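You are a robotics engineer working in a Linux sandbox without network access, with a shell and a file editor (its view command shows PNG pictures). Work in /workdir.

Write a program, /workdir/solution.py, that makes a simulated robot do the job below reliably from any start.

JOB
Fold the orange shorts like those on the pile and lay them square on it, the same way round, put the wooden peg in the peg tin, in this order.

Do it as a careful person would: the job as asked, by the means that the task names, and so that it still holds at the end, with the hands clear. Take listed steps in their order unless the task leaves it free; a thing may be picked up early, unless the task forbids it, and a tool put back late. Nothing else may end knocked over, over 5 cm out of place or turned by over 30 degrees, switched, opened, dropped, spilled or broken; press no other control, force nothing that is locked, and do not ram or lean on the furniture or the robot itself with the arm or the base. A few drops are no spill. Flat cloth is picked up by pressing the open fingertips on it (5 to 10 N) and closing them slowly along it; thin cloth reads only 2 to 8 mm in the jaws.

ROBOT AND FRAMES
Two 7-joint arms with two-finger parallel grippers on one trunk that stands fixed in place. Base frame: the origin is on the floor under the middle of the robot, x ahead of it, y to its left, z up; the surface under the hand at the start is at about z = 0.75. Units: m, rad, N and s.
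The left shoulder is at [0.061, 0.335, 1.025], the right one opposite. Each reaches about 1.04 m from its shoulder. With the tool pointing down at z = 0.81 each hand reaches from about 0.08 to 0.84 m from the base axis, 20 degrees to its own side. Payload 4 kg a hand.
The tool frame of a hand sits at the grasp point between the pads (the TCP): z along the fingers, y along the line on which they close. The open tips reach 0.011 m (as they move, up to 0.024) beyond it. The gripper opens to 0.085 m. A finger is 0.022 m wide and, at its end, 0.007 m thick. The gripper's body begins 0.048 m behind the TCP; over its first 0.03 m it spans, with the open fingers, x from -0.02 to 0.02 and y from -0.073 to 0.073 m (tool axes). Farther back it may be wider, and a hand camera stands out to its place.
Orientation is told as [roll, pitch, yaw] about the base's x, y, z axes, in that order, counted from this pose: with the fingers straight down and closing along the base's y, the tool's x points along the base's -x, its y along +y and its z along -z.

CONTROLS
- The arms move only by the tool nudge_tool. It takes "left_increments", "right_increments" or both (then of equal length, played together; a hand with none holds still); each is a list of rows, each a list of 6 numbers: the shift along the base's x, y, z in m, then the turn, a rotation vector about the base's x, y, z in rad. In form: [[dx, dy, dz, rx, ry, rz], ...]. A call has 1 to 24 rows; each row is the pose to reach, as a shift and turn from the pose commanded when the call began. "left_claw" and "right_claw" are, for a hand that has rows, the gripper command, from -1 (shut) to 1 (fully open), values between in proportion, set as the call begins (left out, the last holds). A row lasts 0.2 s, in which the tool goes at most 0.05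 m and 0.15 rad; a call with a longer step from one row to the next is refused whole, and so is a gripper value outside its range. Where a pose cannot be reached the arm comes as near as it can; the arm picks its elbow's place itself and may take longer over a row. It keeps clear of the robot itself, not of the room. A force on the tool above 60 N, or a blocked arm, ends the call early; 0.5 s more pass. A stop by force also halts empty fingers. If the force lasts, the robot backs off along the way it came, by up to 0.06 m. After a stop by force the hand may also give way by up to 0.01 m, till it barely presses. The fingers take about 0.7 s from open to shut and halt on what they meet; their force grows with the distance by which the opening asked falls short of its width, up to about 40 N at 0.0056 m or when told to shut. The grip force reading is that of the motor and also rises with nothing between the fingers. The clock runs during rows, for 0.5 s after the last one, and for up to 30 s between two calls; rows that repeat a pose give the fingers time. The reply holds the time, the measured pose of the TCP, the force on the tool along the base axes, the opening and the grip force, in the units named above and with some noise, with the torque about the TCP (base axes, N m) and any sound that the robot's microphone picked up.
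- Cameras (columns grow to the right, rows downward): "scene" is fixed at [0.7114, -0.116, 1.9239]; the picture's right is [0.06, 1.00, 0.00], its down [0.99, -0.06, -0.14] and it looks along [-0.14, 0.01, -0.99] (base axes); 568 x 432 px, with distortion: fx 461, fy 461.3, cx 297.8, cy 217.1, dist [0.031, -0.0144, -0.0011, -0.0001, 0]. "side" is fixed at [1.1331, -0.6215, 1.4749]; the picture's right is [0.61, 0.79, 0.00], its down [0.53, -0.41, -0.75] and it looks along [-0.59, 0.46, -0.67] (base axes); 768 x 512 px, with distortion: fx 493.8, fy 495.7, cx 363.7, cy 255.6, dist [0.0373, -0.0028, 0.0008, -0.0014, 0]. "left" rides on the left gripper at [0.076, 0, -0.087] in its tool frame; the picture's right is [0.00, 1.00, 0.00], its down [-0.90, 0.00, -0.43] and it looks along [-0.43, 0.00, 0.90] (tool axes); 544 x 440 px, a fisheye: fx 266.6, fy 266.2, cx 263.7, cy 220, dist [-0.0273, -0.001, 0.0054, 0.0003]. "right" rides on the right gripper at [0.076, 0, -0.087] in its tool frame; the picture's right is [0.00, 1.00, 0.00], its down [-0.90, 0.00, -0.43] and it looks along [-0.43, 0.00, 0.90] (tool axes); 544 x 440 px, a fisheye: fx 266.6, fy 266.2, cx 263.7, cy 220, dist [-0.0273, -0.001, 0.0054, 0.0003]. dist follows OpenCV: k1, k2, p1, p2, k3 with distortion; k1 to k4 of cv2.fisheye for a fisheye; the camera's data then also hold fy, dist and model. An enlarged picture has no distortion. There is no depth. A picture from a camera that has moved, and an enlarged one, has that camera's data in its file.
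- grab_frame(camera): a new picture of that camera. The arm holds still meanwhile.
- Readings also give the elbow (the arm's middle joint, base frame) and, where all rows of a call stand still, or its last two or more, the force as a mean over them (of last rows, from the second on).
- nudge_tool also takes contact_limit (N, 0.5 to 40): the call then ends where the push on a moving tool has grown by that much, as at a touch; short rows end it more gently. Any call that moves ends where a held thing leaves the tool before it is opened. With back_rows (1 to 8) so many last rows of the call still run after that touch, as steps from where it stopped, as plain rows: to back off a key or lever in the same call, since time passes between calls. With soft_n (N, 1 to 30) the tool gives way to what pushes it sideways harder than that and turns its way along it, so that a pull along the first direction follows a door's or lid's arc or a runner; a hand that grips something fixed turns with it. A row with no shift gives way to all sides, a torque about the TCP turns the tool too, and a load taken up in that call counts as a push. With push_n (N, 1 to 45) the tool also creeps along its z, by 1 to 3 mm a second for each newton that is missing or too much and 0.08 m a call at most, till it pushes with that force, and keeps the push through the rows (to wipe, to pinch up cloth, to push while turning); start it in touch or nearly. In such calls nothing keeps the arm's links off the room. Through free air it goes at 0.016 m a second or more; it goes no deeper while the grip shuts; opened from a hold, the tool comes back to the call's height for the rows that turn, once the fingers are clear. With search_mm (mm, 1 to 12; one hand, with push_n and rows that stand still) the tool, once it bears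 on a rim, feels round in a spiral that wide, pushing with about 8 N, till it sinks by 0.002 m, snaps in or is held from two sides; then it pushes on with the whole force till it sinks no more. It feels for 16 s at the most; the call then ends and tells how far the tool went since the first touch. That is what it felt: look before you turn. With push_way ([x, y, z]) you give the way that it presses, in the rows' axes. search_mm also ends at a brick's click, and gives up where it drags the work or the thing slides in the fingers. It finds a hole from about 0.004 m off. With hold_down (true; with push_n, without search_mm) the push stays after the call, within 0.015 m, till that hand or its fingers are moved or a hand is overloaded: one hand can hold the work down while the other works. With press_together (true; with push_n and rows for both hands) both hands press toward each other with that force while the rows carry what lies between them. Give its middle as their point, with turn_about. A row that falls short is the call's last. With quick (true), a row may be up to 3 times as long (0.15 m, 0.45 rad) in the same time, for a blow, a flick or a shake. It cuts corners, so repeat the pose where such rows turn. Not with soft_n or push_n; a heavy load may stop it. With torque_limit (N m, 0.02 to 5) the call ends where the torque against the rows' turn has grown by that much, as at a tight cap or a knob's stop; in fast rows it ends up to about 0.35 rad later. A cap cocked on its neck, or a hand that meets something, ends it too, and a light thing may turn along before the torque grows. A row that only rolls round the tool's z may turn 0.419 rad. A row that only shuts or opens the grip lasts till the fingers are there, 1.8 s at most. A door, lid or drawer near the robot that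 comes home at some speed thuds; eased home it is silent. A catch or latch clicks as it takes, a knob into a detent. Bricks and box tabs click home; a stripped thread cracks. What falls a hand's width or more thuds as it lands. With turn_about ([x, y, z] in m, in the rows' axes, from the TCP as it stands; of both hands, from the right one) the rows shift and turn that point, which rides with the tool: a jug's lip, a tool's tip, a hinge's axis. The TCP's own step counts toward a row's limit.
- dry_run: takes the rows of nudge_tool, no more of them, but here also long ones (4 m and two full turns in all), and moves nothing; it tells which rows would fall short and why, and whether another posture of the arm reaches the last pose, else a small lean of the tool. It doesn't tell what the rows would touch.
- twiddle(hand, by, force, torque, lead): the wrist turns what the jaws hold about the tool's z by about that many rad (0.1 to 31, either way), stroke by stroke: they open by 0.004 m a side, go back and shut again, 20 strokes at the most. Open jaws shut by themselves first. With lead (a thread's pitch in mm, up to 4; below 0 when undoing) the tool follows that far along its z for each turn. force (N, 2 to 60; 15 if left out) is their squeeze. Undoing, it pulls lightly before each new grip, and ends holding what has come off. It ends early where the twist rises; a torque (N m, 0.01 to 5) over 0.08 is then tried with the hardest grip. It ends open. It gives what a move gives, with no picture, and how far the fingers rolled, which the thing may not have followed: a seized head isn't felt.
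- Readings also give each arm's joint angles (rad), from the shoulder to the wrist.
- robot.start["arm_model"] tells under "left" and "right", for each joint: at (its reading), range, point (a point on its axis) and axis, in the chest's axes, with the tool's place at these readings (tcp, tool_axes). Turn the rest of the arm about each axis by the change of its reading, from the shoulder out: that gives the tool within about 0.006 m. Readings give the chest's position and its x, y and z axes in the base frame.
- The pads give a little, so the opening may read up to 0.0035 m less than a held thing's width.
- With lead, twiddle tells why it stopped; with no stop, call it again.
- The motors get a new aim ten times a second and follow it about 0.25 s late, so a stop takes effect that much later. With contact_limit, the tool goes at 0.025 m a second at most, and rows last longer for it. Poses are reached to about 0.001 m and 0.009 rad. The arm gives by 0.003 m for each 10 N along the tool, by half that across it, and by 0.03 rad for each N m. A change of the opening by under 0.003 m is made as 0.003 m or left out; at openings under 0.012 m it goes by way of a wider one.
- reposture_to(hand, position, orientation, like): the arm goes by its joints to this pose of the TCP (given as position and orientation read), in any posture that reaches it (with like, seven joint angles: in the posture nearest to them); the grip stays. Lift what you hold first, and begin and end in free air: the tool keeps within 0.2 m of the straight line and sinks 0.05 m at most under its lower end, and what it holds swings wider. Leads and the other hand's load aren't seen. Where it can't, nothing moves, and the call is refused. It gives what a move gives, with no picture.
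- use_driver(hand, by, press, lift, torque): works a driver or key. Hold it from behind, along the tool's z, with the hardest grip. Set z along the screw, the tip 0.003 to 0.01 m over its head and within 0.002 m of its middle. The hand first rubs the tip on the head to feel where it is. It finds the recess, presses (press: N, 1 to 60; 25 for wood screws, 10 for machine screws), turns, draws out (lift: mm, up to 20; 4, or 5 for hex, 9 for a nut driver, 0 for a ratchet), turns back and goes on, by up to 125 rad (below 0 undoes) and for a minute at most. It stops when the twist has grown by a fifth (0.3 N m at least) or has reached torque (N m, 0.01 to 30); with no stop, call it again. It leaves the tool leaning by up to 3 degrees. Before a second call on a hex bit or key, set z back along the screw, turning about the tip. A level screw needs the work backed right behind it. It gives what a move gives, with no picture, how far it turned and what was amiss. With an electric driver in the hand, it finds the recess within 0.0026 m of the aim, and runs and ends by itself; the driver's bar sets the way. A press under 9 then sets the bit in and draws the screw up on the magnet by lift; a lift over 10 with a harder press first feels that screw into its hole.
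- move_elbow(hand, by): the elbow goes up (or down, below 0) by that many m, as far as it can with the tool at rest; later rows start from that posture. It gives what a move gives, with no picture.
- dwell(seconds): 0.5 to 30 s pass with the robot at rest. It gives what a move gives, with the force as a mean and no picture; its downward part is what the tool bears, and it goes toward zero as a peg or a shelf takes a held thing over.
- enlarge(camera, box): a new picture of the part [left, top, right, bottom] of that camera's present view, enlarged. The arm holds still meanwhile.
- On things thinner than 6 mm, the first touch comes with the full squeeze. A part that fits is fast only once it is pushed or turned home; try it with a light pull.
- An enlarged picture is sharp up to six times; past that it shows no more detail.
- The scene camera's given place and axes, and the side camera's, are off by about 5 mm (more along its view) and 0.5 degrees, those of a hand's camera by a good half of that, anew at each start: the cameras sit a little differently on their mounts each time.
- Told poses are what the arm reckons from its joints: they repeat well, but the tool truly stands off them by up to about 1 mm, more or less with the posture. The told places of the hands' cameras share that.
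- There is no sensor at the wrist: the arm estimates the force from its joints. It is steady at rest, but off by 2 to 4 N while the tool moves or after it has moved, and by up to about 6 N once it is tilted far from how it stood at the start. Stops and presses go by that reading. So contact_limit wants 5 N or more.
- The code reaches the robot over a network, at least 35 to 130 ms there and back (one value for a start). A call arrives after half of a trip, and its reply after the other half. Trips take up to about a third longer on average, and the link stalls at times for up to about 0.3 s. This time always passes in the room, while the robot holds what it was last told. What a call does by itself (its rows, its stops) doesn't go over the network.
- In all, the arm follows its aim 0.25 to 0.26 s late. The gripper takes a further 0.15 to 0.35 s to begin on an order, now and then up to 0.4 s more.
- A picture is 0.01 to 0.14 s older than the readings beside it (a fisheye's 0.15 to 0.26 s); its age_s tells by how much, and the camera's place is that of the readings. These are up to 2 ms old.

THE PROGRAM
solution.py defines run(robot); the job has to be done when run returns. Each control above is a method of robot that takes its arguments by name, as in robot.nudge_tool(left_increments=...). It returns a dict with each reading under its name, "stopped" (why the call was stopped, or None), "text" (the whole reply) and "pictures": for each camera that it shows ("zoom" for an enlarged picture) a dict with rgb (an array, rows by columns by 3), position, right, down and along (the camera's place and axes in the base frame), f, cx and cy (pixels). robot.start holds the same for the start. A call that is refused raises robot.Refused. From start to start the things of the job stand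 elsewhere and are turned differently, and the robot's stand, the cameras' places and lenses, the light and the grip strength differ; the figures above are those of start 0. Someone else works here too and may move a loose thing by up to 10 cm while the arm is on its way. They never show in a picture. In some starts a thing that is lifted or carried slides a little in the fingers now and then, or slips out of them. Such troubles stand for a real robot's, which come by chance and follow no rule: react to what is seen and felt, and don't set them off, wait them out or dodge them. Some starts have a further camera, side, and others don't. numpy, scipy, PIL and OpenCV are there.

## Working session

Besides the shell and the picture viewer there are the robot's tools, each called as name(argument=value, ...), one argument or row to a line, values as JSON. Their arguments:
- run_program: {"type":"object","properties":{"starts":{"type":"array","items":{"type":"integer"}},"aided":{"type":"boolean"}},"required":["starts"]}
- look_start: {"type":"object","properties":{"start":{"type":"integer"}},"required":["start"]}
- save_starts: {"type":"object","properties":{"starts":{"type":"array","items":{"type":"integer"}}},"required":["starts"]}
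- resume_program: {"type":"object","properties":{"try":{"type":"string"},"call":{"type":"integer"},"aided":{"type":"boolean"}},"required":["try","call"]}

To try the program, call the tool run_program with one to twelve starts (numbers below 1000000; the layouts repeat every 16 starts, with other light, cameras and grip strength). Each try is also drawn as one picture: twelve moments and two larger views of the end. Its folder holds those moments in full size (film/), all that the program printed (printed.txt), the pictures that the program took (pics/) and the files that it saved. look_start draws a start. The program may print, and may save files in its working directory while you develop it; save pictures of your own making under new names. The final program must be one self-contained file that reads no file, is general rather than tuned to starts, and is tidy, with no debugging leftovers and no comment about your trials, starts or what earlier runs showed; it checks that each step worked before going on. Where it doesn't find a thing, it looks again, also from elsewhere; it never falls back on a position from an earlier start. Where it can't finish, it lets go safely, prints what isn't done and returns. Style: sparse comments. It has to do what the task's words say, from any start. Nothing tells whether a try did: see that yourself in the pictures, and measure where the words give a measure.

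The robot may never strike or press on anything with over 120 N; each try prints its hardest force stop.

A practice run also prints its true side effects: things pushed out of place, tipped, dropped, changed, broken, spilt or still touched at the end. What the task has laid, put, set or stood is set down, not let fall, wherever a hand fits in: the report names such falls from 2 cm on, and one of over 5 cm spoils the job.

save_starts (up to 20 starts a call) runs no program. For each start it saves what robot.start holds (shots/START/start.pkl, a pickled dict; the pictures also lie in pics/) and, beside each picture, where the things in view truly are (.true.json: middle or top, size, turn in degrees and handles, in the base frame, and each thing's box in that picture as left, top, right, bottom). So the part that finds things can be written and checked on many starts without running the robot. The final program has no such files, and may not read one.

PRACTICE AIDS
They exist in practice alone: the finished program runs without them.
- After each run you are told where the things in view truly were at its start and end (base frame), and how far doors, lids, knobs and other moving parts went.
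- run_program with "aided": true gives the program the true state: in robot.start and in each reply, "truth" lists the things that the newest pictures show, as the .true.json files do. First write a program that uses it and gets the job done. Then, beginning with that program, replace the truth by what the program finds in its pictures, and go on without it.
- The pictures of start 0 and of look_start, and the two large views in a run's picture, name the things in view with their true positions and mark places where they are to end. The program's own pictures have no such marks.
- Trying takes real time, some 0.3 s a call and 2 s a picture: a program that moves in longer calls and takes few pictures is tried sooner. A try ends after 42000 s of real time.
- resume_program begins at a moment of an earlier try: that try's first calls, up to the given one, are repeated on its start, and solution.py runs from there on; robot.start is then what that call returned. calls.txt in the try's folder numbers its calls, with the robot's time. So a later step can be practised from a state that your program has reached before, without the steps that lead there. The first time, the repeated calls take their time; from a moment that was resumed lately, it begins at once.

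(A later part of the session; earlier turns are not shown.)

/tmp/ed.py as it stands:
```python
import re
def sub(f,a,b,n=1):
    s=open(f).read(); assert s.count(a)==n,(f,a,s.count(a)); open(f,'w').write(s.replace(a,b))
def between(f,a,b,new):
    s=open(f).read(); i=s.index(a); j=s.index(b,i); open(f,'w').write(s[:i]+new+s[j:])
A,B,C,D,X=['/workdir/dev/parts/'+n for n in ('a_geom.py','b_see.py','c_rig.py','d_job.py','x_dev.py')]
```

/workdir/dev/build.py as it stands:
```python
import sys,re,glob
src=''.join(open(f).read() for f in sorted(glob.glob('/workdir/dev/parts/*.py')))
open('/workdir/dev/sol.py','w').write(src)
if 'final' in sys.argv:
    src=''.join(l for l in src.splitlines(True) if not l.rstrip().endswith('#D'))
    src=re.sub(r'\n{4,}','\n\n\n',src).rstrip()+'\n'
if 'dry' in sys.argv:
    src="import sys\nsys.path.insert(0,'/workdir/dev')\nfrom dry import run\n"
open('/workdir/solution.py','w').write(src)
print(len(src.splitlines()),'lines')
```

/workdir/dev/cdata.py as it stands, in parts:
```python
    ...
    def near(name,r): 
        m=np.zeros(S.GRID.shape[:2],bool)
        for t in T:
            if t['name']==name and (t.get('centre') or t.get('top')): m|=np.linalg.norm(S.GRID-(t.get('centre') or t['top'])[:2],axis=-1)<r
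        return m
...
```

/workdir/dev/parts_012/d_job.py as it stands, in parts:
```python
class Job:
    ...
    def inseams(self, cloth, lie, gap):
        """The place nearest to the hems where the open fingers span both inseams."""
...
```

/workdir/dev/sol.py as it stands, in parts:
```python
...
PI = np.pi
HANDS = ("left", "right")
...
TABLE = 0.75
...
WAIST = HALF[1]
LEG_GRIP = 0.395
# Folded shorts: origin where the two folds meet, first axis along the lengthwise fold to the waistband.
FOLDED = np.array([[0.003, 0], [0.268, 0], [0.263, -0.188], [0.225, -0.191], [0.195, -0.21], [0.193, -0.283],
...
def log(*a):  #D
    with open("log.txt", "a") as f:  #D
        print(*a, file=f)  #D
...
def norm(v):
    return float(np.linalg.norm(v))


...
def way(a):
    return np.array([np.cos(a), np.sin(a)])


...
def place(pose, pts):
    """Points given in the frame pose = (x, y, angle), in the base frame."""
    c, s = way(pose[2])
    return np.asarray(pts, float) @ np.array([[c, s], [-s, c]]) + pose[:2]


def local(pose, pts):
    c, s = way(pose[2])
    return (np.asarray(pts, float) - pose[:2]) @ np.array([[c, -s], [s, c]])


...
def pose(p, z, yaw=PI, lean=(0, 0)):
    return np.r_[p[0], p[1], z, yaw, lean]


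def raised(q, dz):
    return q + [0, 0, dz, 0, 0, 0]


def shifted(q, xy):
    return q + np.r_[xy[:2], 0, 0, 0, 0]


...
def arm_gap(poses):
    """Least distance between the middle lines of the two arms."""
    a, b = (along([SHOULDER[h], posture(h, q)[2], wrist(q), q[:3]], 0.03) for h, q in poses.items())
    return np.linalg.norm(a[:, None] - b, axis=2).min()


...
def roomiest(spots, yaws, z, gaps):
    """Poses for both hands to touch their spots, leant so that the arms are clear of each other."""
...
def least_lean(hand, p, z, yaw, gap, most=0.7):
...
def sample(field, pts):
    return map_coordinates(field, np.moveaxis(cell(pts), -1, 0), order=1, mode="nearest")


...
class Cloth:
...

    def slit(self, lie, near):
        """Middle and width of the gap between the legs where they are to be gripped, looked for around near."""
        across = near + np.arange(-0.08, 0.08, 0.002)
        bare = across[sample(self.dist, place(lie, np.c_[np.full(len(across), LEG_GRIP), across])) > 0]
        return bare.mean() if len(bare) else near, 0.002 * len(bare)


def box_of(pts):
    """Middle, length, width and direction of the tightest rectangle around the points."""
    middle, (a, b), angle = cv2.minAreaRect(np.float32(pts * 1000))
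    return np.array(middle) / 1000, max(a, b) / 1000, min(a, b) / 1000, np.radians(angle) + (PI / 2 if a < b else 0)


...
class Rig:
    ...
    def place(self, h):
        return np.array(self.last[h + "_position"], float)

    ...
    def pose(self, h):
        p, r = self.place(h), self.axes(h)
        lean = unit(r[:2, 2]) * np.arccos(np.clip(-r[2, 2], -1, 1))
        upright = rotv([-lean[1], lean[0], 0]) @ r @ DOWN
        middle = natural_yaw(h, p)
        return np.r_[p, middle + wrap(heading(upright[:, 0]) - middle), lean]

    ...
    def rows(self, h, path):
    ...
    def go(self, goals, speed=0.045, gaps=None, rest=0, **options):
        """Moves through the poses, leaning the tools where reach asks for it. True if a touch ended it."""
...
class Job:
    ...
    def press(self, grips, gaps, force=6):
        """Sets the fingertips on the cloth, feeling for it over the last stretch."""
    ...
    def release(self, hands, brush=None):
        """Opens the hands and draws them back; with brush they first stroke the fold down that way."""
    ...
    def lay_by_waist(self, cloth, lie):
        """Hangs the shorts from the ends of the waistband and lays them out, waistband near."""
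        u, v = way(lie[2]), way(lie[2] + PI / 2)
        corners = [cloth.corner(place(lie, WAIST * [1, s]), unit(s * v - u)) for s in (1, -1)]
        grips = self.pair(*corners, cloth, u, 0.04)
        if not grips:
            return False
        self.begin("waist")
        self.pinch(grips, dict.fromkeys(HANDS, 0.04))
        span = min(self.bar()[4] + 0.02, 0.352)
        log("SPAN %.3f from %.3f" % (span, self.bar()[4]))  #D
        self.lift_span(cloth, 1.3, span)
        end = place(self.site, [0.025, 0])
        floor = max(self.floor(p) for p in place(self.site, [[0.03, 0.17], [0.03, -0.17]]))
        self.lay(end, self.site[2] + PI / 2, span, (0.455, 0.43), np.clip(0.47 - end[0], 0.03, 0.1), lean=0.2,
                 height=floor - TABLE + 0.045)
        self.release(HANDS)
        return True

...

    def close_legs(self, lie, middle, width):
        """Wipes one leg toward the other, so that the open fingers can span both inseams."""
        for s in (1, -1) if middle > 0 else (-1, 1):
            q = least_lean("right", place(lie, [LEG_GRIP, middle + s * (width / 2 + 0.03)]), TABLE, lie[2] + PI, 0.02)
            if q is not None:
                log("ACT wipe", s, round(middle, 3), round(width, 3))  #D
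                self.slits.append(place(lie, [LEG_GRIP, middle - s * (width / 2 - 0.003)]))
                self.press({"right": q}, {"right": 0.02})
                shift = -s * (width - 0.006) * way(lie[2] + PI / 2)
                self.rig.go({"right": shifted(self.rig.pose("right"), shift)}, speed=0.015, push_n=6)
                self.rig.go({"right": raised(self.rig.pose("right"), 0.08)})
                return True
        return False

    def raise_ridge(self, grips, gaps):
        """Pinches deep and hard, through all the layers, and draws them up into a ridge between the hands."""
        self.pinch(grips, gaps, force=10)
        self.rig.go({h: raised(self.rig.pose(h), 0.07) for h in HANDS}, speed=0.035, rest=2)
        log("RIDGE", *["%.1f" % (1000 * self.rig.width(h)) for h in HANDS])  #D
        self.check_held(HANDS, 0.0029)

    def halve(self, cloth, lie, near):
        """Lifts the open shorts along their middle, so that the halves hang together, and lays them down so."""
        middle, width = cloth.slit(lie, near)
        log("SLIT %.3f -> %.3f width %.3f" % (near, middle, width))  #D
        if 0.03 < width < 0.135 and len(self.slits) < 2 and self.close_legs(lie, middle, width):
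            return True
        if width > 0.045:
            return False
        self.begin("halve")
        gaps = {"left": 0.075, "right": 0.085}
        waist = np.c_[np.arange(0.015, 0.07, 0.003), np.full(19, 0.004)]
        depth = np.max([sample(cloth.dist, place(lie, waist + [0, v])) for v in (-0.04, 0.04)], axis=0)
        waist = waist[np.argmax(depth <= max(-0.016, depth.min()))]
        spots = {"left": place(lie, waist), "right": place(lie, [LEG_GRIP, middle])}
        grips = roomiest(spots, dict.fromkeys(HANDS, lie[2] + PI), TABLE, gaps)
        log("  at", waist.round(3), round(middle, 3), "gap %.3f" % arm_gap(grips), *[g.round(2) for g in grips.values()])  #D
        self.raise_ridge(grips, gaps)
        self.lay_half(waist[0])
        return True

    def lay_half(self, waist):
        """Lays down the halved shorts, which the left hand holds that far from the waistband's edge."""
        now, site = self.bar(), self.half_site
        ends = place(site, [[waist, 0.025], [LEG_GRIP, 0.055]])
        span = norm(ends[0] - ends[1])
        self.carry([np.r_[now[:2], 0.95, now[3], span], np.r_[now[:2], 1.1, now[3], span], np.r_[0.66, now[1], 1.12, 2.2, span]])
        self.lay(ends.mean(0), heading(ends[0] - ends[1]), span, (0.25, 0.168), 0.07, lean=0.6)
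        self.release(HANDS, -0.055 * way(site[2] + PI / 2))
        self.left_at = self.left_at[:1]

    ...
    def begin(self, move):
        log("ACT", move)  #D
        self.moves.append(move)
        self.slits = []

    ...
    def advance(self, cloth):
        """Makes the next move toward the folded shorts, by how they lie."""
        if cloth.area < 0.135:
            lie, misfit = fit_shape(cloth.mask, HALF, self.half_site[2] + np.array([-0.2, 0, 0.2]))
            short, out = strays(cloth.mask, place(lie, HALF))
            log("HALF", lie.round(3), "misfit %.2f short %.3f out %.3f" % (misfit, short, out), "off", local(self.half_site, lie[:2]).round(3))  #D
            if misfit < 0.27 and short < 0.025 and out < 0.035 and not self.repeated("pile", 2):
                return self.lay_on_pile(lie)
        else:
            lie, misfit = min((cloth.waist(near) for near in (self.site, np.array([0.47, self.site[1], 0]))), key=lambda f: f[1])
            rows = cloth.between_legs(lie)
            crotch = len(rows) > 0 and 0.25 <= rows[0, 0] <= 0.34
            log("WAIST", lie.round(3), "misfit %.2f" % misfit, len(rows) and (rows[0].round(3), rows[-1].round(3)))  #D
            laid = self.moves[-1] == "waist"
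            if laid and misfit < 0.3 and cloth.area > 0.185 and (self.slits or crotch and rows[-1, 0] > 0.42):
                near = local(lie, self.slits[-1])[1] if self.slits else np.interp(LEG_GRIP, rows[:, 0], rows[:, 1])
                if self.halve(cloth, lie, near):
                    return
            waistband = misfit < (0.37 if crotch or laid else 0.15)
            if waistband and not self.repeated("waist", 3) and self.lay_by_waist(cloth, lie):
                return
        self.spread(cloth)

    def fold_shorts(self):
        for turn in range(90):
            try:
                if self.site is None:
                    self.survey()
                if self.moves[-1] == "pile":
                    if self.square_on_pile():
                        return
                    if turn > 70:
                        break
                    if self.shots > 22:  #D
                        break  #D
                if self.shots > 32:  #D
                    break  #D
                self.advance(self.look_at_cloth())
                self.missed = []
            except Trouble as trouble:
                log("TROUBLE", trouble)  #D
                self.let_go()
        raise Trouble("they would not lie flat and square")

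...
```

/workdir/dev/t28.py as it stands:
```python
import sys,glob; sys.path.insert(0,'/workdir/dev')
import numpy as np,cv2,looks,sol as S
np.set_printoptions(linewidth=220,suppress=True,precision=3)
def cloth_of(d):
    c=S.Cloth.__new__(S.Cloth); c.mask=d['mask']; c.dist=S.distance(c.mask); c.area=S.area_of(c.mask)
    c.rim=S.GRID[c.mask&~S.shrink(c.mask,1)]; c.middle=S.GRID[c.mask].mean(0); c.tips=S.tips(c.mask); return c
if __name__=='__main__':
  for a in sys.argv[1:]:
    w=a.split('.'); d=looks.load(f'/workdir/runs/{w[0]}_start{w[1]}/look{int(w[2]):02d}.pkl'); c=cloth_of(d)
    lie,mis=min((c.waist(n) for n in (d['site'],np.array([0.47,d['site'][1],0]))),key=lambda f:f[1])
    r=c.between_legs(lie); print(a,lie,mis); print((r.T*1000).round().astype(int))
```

View /tmp/s.png

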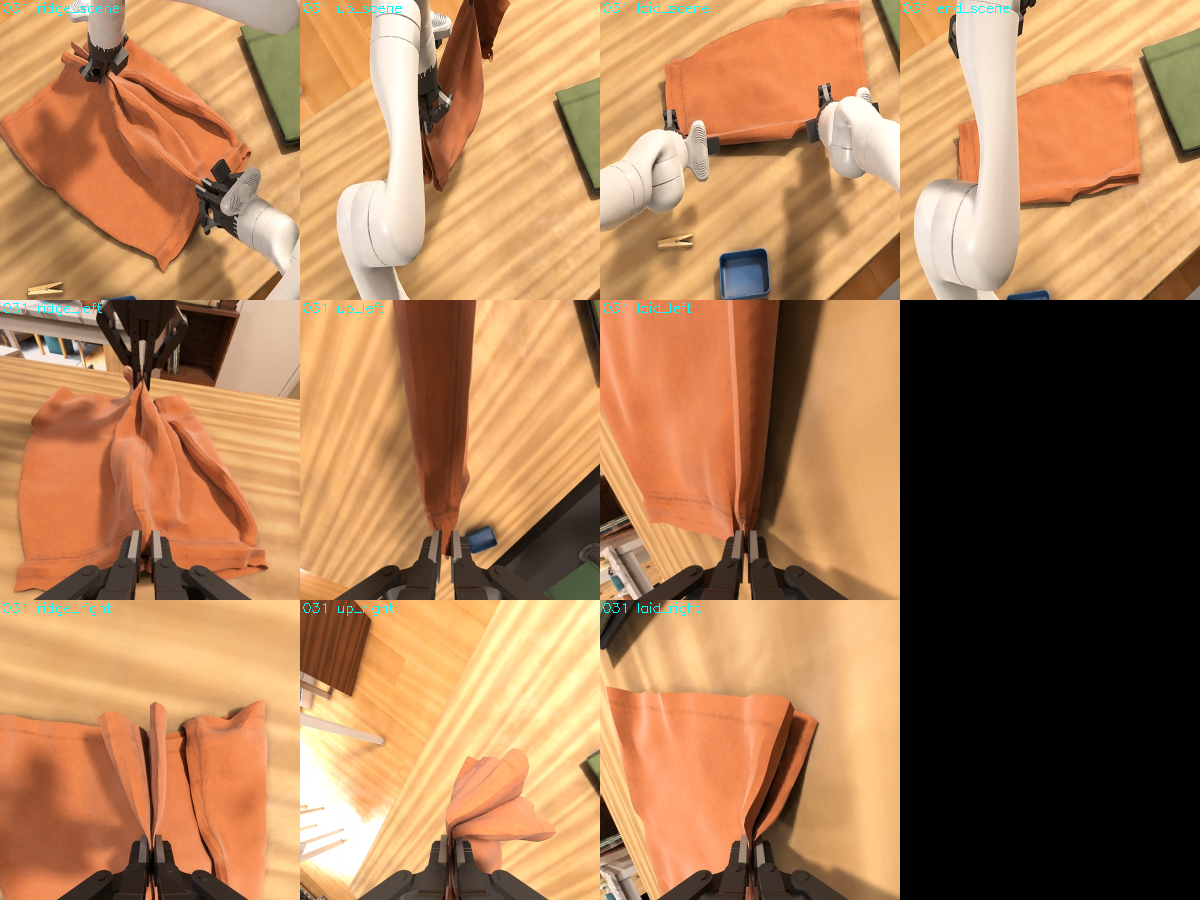

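```bash
cd /workdir; python3 dev/t32.py 016,017,024 2>&1 | awk '{print $4,$8,$10,$11,$13,$14,$16,$17,$19,$21}' | sort -n | awk 'NR<=14 || NR%6==0'; cat dev/fake2.py | head -60
```

```text
-0.195 1. 0.842 0.25      
-0.141 -0.06 -0.786 1.      
0.395 0.004 0.3 0.4 8.0 4.4 7.6 4.0 0.008 -0.010
0.395 0.004 0.3 0.4 8.0 7.6 7.2 7.2 0.021 -0.026
0.395 0.004 0.6 0.3 5.9 4.9 5.6 4.9 0.003 -0.009
0.395 0.004 0.8 0.3 7.3 4.6 6.6 4.6 0.008 -0.009
0.395 0.006 0.0 0.1 7.7 4.3 7.7 4.3 0.004 -0.011
0.395 0.006 0.1 0.2 5.9 4.0 5.6 4.0 0.005 -0.015
0.395 0.006 0.2 0.5 7.2 6.8 6.1 4.0 0.016 -0.023
0.395 0.006 0.3 0.2 7.2 4.0 7.2 4.0 0.015 -0.019
0.395 0.006 0.6 0.5 9.2 4.0 9.2 4.0 0.008 -0.011
0.395 0.006 0.7 0.1 6.8 6.4 6.0 6.4 0.010 -0.010
0.395 0.006 0.8 0.3 8.0 3.9 6.0 3.9 0.012 -0.013
0.395 0.008 0.0 0.1 7.6 4.0 6.8 4.0 0.012 -0.022
0.395 0.008 0.6 0.1 8.4 4.0 8.0 4.0 0.007 -0.015
0.395 0.010 0.9 0.3 7.6 6.9 6.0 5.3 0.015 -0.015
0.410 0.004 0.3 0.4 9.6 6.9 9.6 4.8 0.022 -0.023
0.410 0.006 0.9 0.4 6.4 3.6 5.3 3.6 0.020 -0.025
0.410 0.008 0.7 0.2 6.7 4.1 6.5 4.1 0.010 -0.017
0.410 0.010 0.5 0.2 8.5 7.1 8.0 6.9 0.022 -0.022
import sys,os,pickle,json,glob,time,numpy as np,cv2
from scipy.spatial.transform import Rotation as Rot
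sys.path.insert(0,'/workdir/dev')
import sol as S
PILES={1:(0.312,-0.248,0.341),4:(0.40,-0.15,0.0),6:(0.36,-0.399,0.333),7:(0.496,-0.131,-0.158),8:(0.387,-0.239,0.051),9:(0.346,-0.292,0.228)}
def layout(s):
    th={}
    for f in glob.glob(f'/workdir/shots/{s}/pics/*.true.json'):
        for t in json.load(open(f))['things']:
            if t['name']!='folded shorts' or t['centre'][2]>0.77: th[t['name']]=t
    if s in PILES: pile=np.array(PILES[s])
    else:
        t=th['folded shorts']; a=np.radians(t['yaw']+90); pile=np.r_[np.array(t['centre'][:2])-S.place(np.array([0,0,a]),[0.139,-0.1585]),a]
    return pile,np.r_[(th['peg tin'].get('top') or th['peg tin']['centre'])[:2],np.radians(th['peg tin']['yaw'])],np.r_[th['wooden peg']['centre'][:2],np.radians(th['wooden peg']['yaw'])],th['orange walking shorts']
BOX=np.array([[1,1],[1,-1],[-1,-1],[-1,1]])
class Fake:
    class Refused(Exception): pass
    def __init__(s,i):
        s.start=pickle.load(open(f'/workdir/shots/{i}/start.pkl','rb')); s.st=dict(s.start); s.st['text']=''
        s.pile,s.tin,s.peg,t=layout(i); s.set(np.array(t['centre'][:2])+0.12*np.array([S.way(a)*(1+0.25*(k%2)) for k,a in enumerate(np.arange(8)*np.pi/4)]),[[0,0]]*4); s.tight=[]; s.span=0.6; s.what=''
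    def set(s,poly,corners,z=0.752): s.cloth=poly; s.z=z; s.truth=dict(own_corners=[list(c)+[0.75] for c in corners],neck=0,lies_open=0,top_z=0)
    def nudge_tool(s,**k):
        s.st=dict(s.st); s.st['stopped']=None; P={}
        for h in S.HANDS:
            p0=np.array(s.st[h+'_position']); r0=Rot.from_euler('xyz',s.st[h+'_orientation'])
            rows=np.array(k.get(h+'_increments',[[0]*6]),float); assert len(rows)<=24
            if h+'_increments' in k:
                n=len(rows); assert np.linalg.norm(np.diff(np.r_[[np.zeros(3)],rows[:,:3]],axis=0),axis=1).max()<=0.05
                if 'contact_limit' in k and len(k)==3 and abs(rows[-1,2])<1e-3:
                    d=np.linalg.norm(np.array(s.st0['left'])-s.st0['right']); rows=rows*np.clip((s.span-d)/2/np.linalg.norm(rows[-1,:3]),0,1); s.st['stopped']='force'
            P[h]=[]
            for r in rows:
                s.st[h+'_position']=list(p0+r[:3]); s.st[h+'_orientation']=list((Rot.from_rotvec(r[3:])*r0).as_euler('xyz'))
                g=S.Rig(s); g.last=s.st; P[h].append(g.pose(h))
            rooms=[S.posture(h,q)[0] for q in P[h]]
            if min(rooms)<0.02: s.tight.append((s.what,h,round(min(rooms),2),P[h][np.argmin(rooms)].round(2).tolist()))
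            if h+'_claw' in k: s.st[h+'_gripper_width']=max(0.015 if s.what=='take_peg' else 0.004,(k[h+'_claw']+1)*0.0425)
        s.forward({h:P[h] for h in S.HANDS if h+'_increments' in k},k)
        gaps=[S.arm_gap({h:P[h][min(i,len(P[h])-1)] for h in S.HANDS}) for i in range(0,n,2)]
        if min(gaps)<0.15: s.tight.append((s.what,'gap',round(min(gaps),3)))
        s.st0={h:s.st[h+'_position'] for h in S.HANDS}
        s.st['clock']+=0.5+0.2*n
        return s.st
    def reposture_to(s,hand,position,orientation,like):
        s.st=dict(s.st); s.st[hand+'_position']=position; s.st[hand+'_orientation']=orientation; return s.st
    def forward(s,P,k): pass
    def grab_frame(s,camera): return {}
    def dwell(s,seconds): return s.st
    def enlarge(s,camera,box):
        R=Rot.from_euler('xyz',s.st[camera+'_orientation']).as_matrix()@S.DOWN
        p=np.array(s.st[camera+'_position'])+R@[0.076,0,-0.087]; ax=np.array([[0,1,0],[-0.9028,0,-0.43],[-0.43,0,0.9028]])@R.T
        c=(np.array([[box[i],box[j]] for i in (0,2) for j in (1,3)])-[263.7,220])/266.5; t=np.linalg.norm(c,axis=1,keepdims=True); c=np.clip(c/t*np.tan(np.minimum(t*(1+.027*t*t),1.4)),-2.14,2.14)
        lo,hi=c.min(0),c.max(0); f=544/(hi-lo).max(); cc=272-f*(lo+hi)/2
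        im=np.full((544,544,3),(215,175,120),np.uint8)
        for poly,z,col in [(S.place(s.pile,S.FOLDED),0.782,(110,125,80)),(S.place(s.tin,BOX*(0.05,0.038)),0.778,(60,95,150)),(S.place(s.peg,BOX*(0.036,0.008)),0.757,(250,225,160)),(s.cloth,s.z,(205,120,75))]:
            v=(np.c_[poly,np.full(len(poly),z)]-p)@ax.T; cv2.fillPoly(im,[np.round((v[:,:2]/np.maximum(v[:,2:],0.02)*f+cc)*16).astype(np.int32)],col,cv2.LINE_AA,4)
        im=np.clip(im+np.random.normal(0,1.5,im.shape),0,255).astype(np.uint8)
        return {'pictures':{'zoom':dict(rgb=im,position=p+R@[0.005,-0.003,0],right=ax[0],down=ax[1],along=ax[2],f=f,cx=cc[0],cy=cc[1])},'truth':[s.truth]}
def hook(name,after=None):
    f=getattr(S.Job,name)
```

```bash
cd /workdir; cut -c1-170 runs/031*/log.txt | head -12; cat > dev/t33.py <<'EOF'
import sys,re,glob; sys.path.insert(0,'/workdir/dev')
import numpy as np,sol as S
np.set_printoptions(linewidth=200,suppress=True,precision=2)
for f in sorted(glob.glob('/workdir/runs/02[45]_start*/log.txt')):
    t=open(f).read(); m=re.search(r'WAIST \[([^\]]*)\][^\n]*\n(?:SLIT[^\n]*\n)?ACT halve',t)
    if not m: continue
    lie=np.array(m.group(1).split(),float); out=[]
    for u in (0.395,0.36,0.33):
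        g=S.roomiest({'left':S.place(lie,[0.02,0]),'right':S.place(lie,[u,0])},dict.fromkeys(S.HANDS,lie[2]+np.pi),0.75,{'left':0.07,'right':0.08})
        out.append('%.3f L%4.1f R%4.1f'%(S.arm_gap(g),*[q[4:]@S.way(lie[2]) for q in g.values()]))
    print(f.split('/')[-2],lie,*out,sep='  ')
EOF
python3 dev/t33.py
```

```text
  n13  6s t178.2 l 0.386 -0.083 0.815 w60.5 F3 q1.6,0.9 r 0.713 -0.027 0.817 w65.1 F2 q0.4,1.1
  n2 c 22s t181.1 l 0.388 -0.080 0.773 w60.5 F4 q1.6,1.0 r 0.715 -0.027 0.771 w65.6 F2 q0.4,1.1 stopped in row 2 (left hand): the force on the tool changed by as much as 
  n1 p 6s t182.0 l 0.389 -0.081 0.773 w60.5 F6 q1.6,1.0 r 0.715 -0.027 0.771 w65.6 F4 q0.4,1.1
  n2 p 94s t187.8 l 0.396 -0.083 0.776 w8.4 F20 q1.6,1.0 r 0.718 -0.026 0.777 w6.5 F10 q0.4,1.1
HELD 8.4 6.5
  n4  20s t189.2 l 0.397 -0.078 0.835 w8.1 F4 q1.6,0.9 r 0.715 -0.027 0.837 w4.1 F2 q0.4,1.1
  n21  81s t194.9 l 0.564 0.080 1.120 w8.1 F3 q0.2,0.7 r 0.756 -0.185 1.120 w4.1 F3 q0.2,0.8
  n11  42s t198.2 l 0.835 0.072 1.060 w4.1 F2 q0.1,1.0 r 0.684 -0.216 1.059 w4.1 F4 q0.2,0.8
  n19  69s t203.3 l 0.614 0.190 0.790 w3.5 F3 q-0.4,1.0 r 0.463 -0.102 0.791 w4.1 F3 q1.4,0.9
  n1  16s t204.9 l 0.614 0.190 0.790 w40.5 F3 q-0.4,1.0 r 0.463 -0.102 0.791 w40.0 F1 q1.4,0.9
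  n6  12s t206.9 l 0.567 0.218 0.900 w40.5 F3 q-0.6,0.6 r 0.415 -0.074 0.901 w40.0 F2 q1.7,0.7
  n16  3s t210.9 l 0.530 0.104 1.260 w84.8 F3 q0.2,0.5 r 0.530 -0.176 1.260 w85.3 F2 q0.7,0.3
024_start5000  [ 0.38  0.11 -0.24]  0.200 L 0.1 R 0.4  0.199 L 0.1 R 0.3  0.201 L 0.1 R 0.2
024_start5001  [ 0.3   0.05 -0.01]  0.210 L 0.2 R 0.2  0.211 L 0.2 R 0.1  0.211 L 0.2 R 0.0
024_start5011  [0.31 0.11 0.01]  0.206 L 0.2 R 0.3  0.205 L 0.2 R 0.2  0.206 L 0.2 R 0.1
024_start5013  [0.31 0.12 0.09]  0.199 L 0.3 R 0.4  0.198 L 0.3 R 0.3  0.199 L 0.3 R 0.2
024_start5014  [ 0.41 -0.09  0.12]  0.180 L 0.9 R 0.4  0.181 L 0.9 R 0.3  0.181 L 0.9 R 0.2
024_start5020  [ 0.36 -0.06  0.03]  0.207 L 0.7 R 0.2  0.197 L 0.6 R 0.2  0.197 L 0.6 R 0.1
024_start5022  [0.32 0.01 0.08]  0.204 L 0.4 R 0.2  0.204 L 0.4 R 0.1  0.204 L 0.4 R 0.0
024_start5024  [ 0.33 -0.02  0.04]  0.197 L 0.4 R 0.1  0.197 L 0.4 R 0.0  0.198 L 0.4 R 0.1
024_start5025  [0.31 0.15 0.06]  0.179 L 0.2 R 0.5  0.193 L 0.2 R 0.3  0.194 L 0.2 R 0.2
024_start5028  [0.32 0.1  0.2 ]  0.196 L 0.5 R 0.5  0.196 L 0.5 R 0.4  0.197 L 0.5 R 0.3
024_start5031  [0.38 0.06 0.16]  0.195 L 0.6 R 0.5  0.196 L 0.6 R 0.4  0.197 L 0.6 R 0.3
024_start5034  [ 0.37 -0.09  0.01]  0.206 L 0.8 R 0.2  0.197 L 0.7 R 0.2  0.197 L 0.7 R 0.1
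025_start49  [ 0.31  0.14 -0.06]  0.209 L 0.2 R 0.4  0.203 L 0.1 R 0.2  0.204 L 0.1 R 0.1
025_start50  [ 0.31 -0.    0.1 ]  0.207 L 0.5 R 0.2  0.208 L 0.5 R 0.0  0.207 L 0.5 R 0.0
025_start5000  [ 0.41  0.14 -0.16]  0.197 L 0.3 R 0.6  0.219 L 0.4 R 0.5  0.198 L 0.3 R 0.4
025_start5011  [0.32 0.1  0.05]  0.202 L 0.3 R 0.4  0.202 L 0.3 R 0.3  0.202 L 0.3 R 0.2
025_start5014  [ 0.42 -0.09  0.12]  0.178 L 0.9 R 0.4  0.180 L 0.9 R 0.3  0.180 L 0.9 R 0.2
025_start5020  [ 0.37 -0.07  0.05]  0.195 L 0.7 R 0.2  0.197 L 0.7 R 0.2  0.198 L 0.7 R 0.1
025_start5024  [ 0.33 -0.01  0.07]  0.203 L 0.5 R 0.2  0.203 L 0.5 R 0.1  0.203 L 0.5 R 0.0
025_start5034  [ 0.38 -0.09  0.16]  0.179 L 0.9 R 0.3  0.181 L 0.9 R 0.2  0.183 L 0.9 R 0.2
025_start52  [0.32 0.11 0.04]  0.204 L 0.3 R 0.4  0.203 L 0.3 R 0.3  0.203 L 0.3 R 0.2
025_start55  [0.37 0.05 0.12]  0.203 L 0.6 R 0.5  0.205 L 0.6 R 0.4  0.206 L 0.6 R 0.3
025_start56  [ 0.4   0.1  -0.12]  0.205 L 0.3 R 0.5  0.205 L 0.3 R 0.4  0.206 L 0.3 R 0.3
025_start58  [ 0.36 -0.09  0.12]  0.192 L 0.9 R 0.2  0.194 L 0.9 R 0.2  0.194 L 0.9 R 0.1
```

```bash
cd /workdir; python3 - <<'EOF'
import sys; sys.path.insert(0,'/tmp')
from ed import *
sub(A,"LEG_GRIP = 0.395\n","LEG_GRIP, LEG_WIPE = 0.34, 0.395\n")
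between(B,"    def slit(self, lie, near):","def box_of",'''    def slit(self, lie, u, near):
        """Middle and width of the gap between the legs at u, looked for around near."""
        across = near + np.arange(-0.08, 0.08, 0.002)
        bare = across[sample(self.dist, place(lie, np.c_[np.full(len(across), u), across])) > 0]
        return bare.mean() if len(bare) else near, 0.002 * len(bare)


''')
between(D,"    def close_legs(","    def raise_ridge(",'''    def close_legs(self, lie, middle, width):
        """Wipes one leg toward the other, so that the open fingers can span both inseams."""
        for s in (1, -1) if middle[1] > 0 else (-1, 1):
            q = least_lean("right", place(lie, [LEG_WIPE, middle[1] + s * (width[1] / 2 + 0.03)]), TABLE, lie[2] + PI, 0.02)
            if q is not None:
                log("ACT wipe", s)  #D
                self.slits.append(place(lie, np.c_[[LEG_GRIP, LEG_WIPE], middle - s * (width / 2 - 0.003)]))
                self.press({"right": q}, {"right": 0.02})
                shift = -s * (width[1] - 0.01) * way(lie[2] + PI / 2)
                self.rig.go({"right": shifted(self.rig.pose("right"), shift)}, speed=0.015, push_n=6)
                self.rig.go({"right": raised(self.rig.pose("right"), 0.08)})
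                return True
        return False

''')
between(D,"    def halve(","        waist = np.c_[np.arange(0.015",'''    def halve(self, cloth, lie, line):
        """Lifts the open shorts along their middle, so that the halves hang together, and lays them down so."""
        middle, width = np.transpose([cloth.slit(lie, u, np.interp(u, *line.T)) for u in (LEG_GRIP, LEG_WIPE)])
        log("SLIT", middle.round(3), width.round(3))  #D
        if width[0] > 0.03 and width[1] < 0.135 and len(self.slits) < 2 and self.close_legs(lie, middle, width):
            return True
        if width[0] > 0.045:
            return False
        self.begin("halve")
        gaps = {"left": 0.075, "right": 0.085}
        gaps = {"left": self.variant[1], "right": min(self.variant[2] + width[0], 0.085)}  #D
        log("VARIANT", *self.variant, "width", width[0], "middle", round(middle[0], 3))  #D
''')
sub(D,'place(lie, [LEG_GRIP, middle])}','place(lie, [LEG_GRIP, middle[0]])}')
sub(D,'waist.round(3), round(middle, 3), "gap','waist.round(3), round(middle[0], 3), "gap')
sub(D,'''        ends = place(site, [[waist, 0.025], [LEG_GRIP, 0.055]])
        span = norm(ends[0] - ends[1])
''','''        ends = place(site, [[waist, 0.025], [LEG_GRIP, 0.04]])
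        span = norm(ends[0] - ends[1]) + 0.005
''')
sub(D,'''        self.release(HANDS, -0.055 * way(site[2] + PI / 2))''','''        log("LAID", *["%.1f" % (1000 * self.rig.width(h)) for h in HANDS])  #D
        self.release(HANDS, -0.055 * way(site[2] + PI / 2))''')
sub(D,'''                near = local(lie, self.slits[-1])[1] if self.slits else np.interp(LEG_GRIP, rows[:, 0], rows[:, 1])
                if self.halve(cloth, lie, near):
''','''                if self.halve(cloth, lie, local(lie, self.slits[-1]) if self.slits else rows[:, :2]):
''')
sub(D,'''        self.begin("waist")
''','''        self.begin("waist")
        k = int(1000 * self.pile[0] + 1000 * self.pile[1]) + 3 * self.moves.count("halve")  #D
        self.variant = ((0.33, 0.36)[k % 2], (0.065, 0.075)[k // 2 % 2], (0.06, 0.085)[k // 4 % 2])  #D
        globals()["LEG_GRIP"] = self.variant[0]  #D
''')
sub(D,'''            if misfit < 0.27 and short''','''            if self.moves[-1] == "halve":  #D
                cr = sample(cloth.dist, place(lie, np.array([[0.02, 0], [0.12, 0], [0.2, 0], [0.27, 0], [0.44, 0.048]])))  #D
                log("BULGE %.3f" % ((cr[0] + cr[4]) / 2 - cr[1:4].mean()), (1000 * cr).round())  #D
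            if self.shots < 19:  #D
                misfit = 1  #D
            if misfit < 0.27 and short''')
sub(D,"if self.shots > 22:  #D","if self.shots > 0:  #D")
sub(D,"if self.shots > 32:  #D","if self.shots > 24:  #D")
EOF
python3 dev/build.py; grep -n "def hook" -A60 dev/fake2.py | cut -c1-220
```

```text
1290 lines
59:def hook(name,after=None):
60-    f=getattr(S.Job,name)
61-    if hasattr(f,'orig'): f=f.orig
62-    def g(self,*a,**k):
63-        self.rig.robot.what=name; out=f(self,*a,**k)
64-        if after: after(self,self.rig.robot,*a)
65-        return out
66-    g.orig=f; setattr(S.Job,name,g)
67-def a_strip(j,r,h):
68-    e=j.rig.place(h)[:2]; r.n=getattr(r,'n',0)+1; o=e-[0,(0.64 if r.n>1 else 0.45)*S.SIDE[h]]; m=(e+o)/2
69-    r.set(np.array([e,m+[0.12,0],o,m-[0.12,0]]),[o,m,e,m]); r.span=0.62
70-def a_out(j,r,g,c):
71-    L,R=j.rig.place('left')[:2]+[0.04,0],j.rig.place('right')[:2]+[0.04,0]; r.m=getattr(r,'m',0)+1
72-    if r.m==1:
73-        T=R+[-0.43,0.14]; P=np.array([L,R,R+[-0.25,0],T,T+[0.08,0.25],T+[0.26,0.2],L+[-0.2,-0.15]])
74-        if r.mirror: P[:,1]=L[1]+R[1]-P[:,1]
75-        r.set(P,[L,T,R,(L+R)/2]); r.span=0.66
76-    else:
77-        M=(L+R)/2; r.set(np.array([L,M+[-0.185,0],R,M+[-0.3,-0.245],M+[-0.46,-0.187],M+[-0.46,0.187],M+[-0.3,0.245]]),[L,R,M+[-0.46,-0.187],M+[-0.46,0.187]]); r.span=0.33
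78-def flat(r,lie,v=0.055):
79-    P=S.WHOLE.copy(); P[7,1]=v; P[9,1]=-v
80-    c=S.place(lie,P); r.set(c,[c[4],c[8],c[-1],c[0]])
81:def hooks():
82-    hook('lay_strip',a_strip); hook('lay_by_ends',a_out); hook('lay_by_waist',lambda j,r,g,c:flat(r,j.site)); hook('close_legs',lambda j,r,*a:flat(r,j.site,0.012)); hook('halve')
83-    hook('lay_half',lambda j,r,*a:r.set(S.place(j.half_site,S.HALF),[[0,0]]*4)); hook('lay_on_pile',lambda j,r,lie:r.set(S.place(j.pile,S.FOLDED),[[0,0]]*4,0.792)); hook('take_peg'); hook('survey'); hook('look_at_clot
84-    hook('set_peg',lambda j,r,z:setattr(r,'peg',r.tin))
85-if __name__=='__main__':
86-    hooks(); ims=[]
87-    for i in map(int,sys.argv[1:]):
88-        d=f'/tmp/fk/start{i}'; os.makedirs(d,exist_ok=True); os.chdir(d); open('log.txt','w')
89-        r=Fake(i); r.mirror=i%2; pg=r.peg; t=time.time(); keep=[]; J=S.Job; S.Job=lambda robot:keep.append(J(robot)) or keep[0]; S.run(r); S.Job=J; j=keep[0]
90-        L=open('log.txt').read().split('\n')
91-        print(i,'clock %.0f cpu %.0f'%(r.st['clock'],time.time()-t),' | '.join(l[:44] if l.startswith(('SITE','TROUBLE')) else l.split()[1] for l in L if l.startswith(('SITE','TROUBLE','ACT'))))
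92-        for x in r.tight: print('    ',x)
93-        im=np.full((240,320,3),235,np.uint8); px=lambda P:np.int32((np.array(P)[:,::-1]-[-0.7,0.1])*240)
94-        for P,c in ((S.place(r.pile,S.FOLDED),(60,140,60)),(S.place(j.site,S.WHOLE),(70,130,230)),(S.place(r.tin,BOX*(0.05,0.038)),(200,80,30)),(S.place(pg,BOX*(0.036,0.009)),(0,0,0))): cv2.fillPoly(im,[px(P)],c)
95-        cv2.polylines(im,[px(S.place(j.half_site,S.HALF))],True,(0,0,160),2); cv2.putText(im,str(i),(3,14),0,0.5,(0,0,0)); ims.append(im)
96-    ims+=[ims[0]*0]*(-len(ims)%4); cv2.imwrite('/tmp/sites%s.png'%sys.argv[1],np.vstack([np.hstack(ims[i:i+4]) for i in range(0,len(ims),4)]))
```

```bash
cd /workdir; sed -i 's/for i in map(int,sys.argv\[1:\]):/for i in map(int,sys.argv[1:]):/' dev/fake2.py; timeout 560 python3 dev/fake2.py 0 2>&1 | cut -c1-600; grep -E "VARIANT|SLIT|BULGE" /tmp/fk/start0/log.txt | head
```

```text
0 clock 483 cpu 22 SITE [ 0.325 -0.     0.   ] cost 0.00015 | SITE2 [ 0.615  0.26  -2.094] cost 0.00000 | strip | strip | ends | ends | waist | wipe | halve | strip | ends | waist | halve | strip | ends | waist | wipe | halve | strip | ends | waist | halve | pile
SLIT [0. 0.] [0.046 0.066]
SLIT [0. 0.] [0.006 0.014]
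VARIANT 0.36 0.065 0.085 width 0.006 middle 0.0
BULGE 0.000 [-1. -1. -1. -2. -1.]
SLIT [0. 0.] [0.026 0.066]
VARIANT 0.33 0.065 0.06 width 0.026000000000000002 middle 0.0
BULGE 0.000 [-1. -1. -1. -1. -1.]
SLIT [0. 0.] [0.046 0.066]
SLIT [0. 0.] [0.006 0.014]
VARIANT 0.36 0.075 0.06 width 0.006 middle 0.0
```

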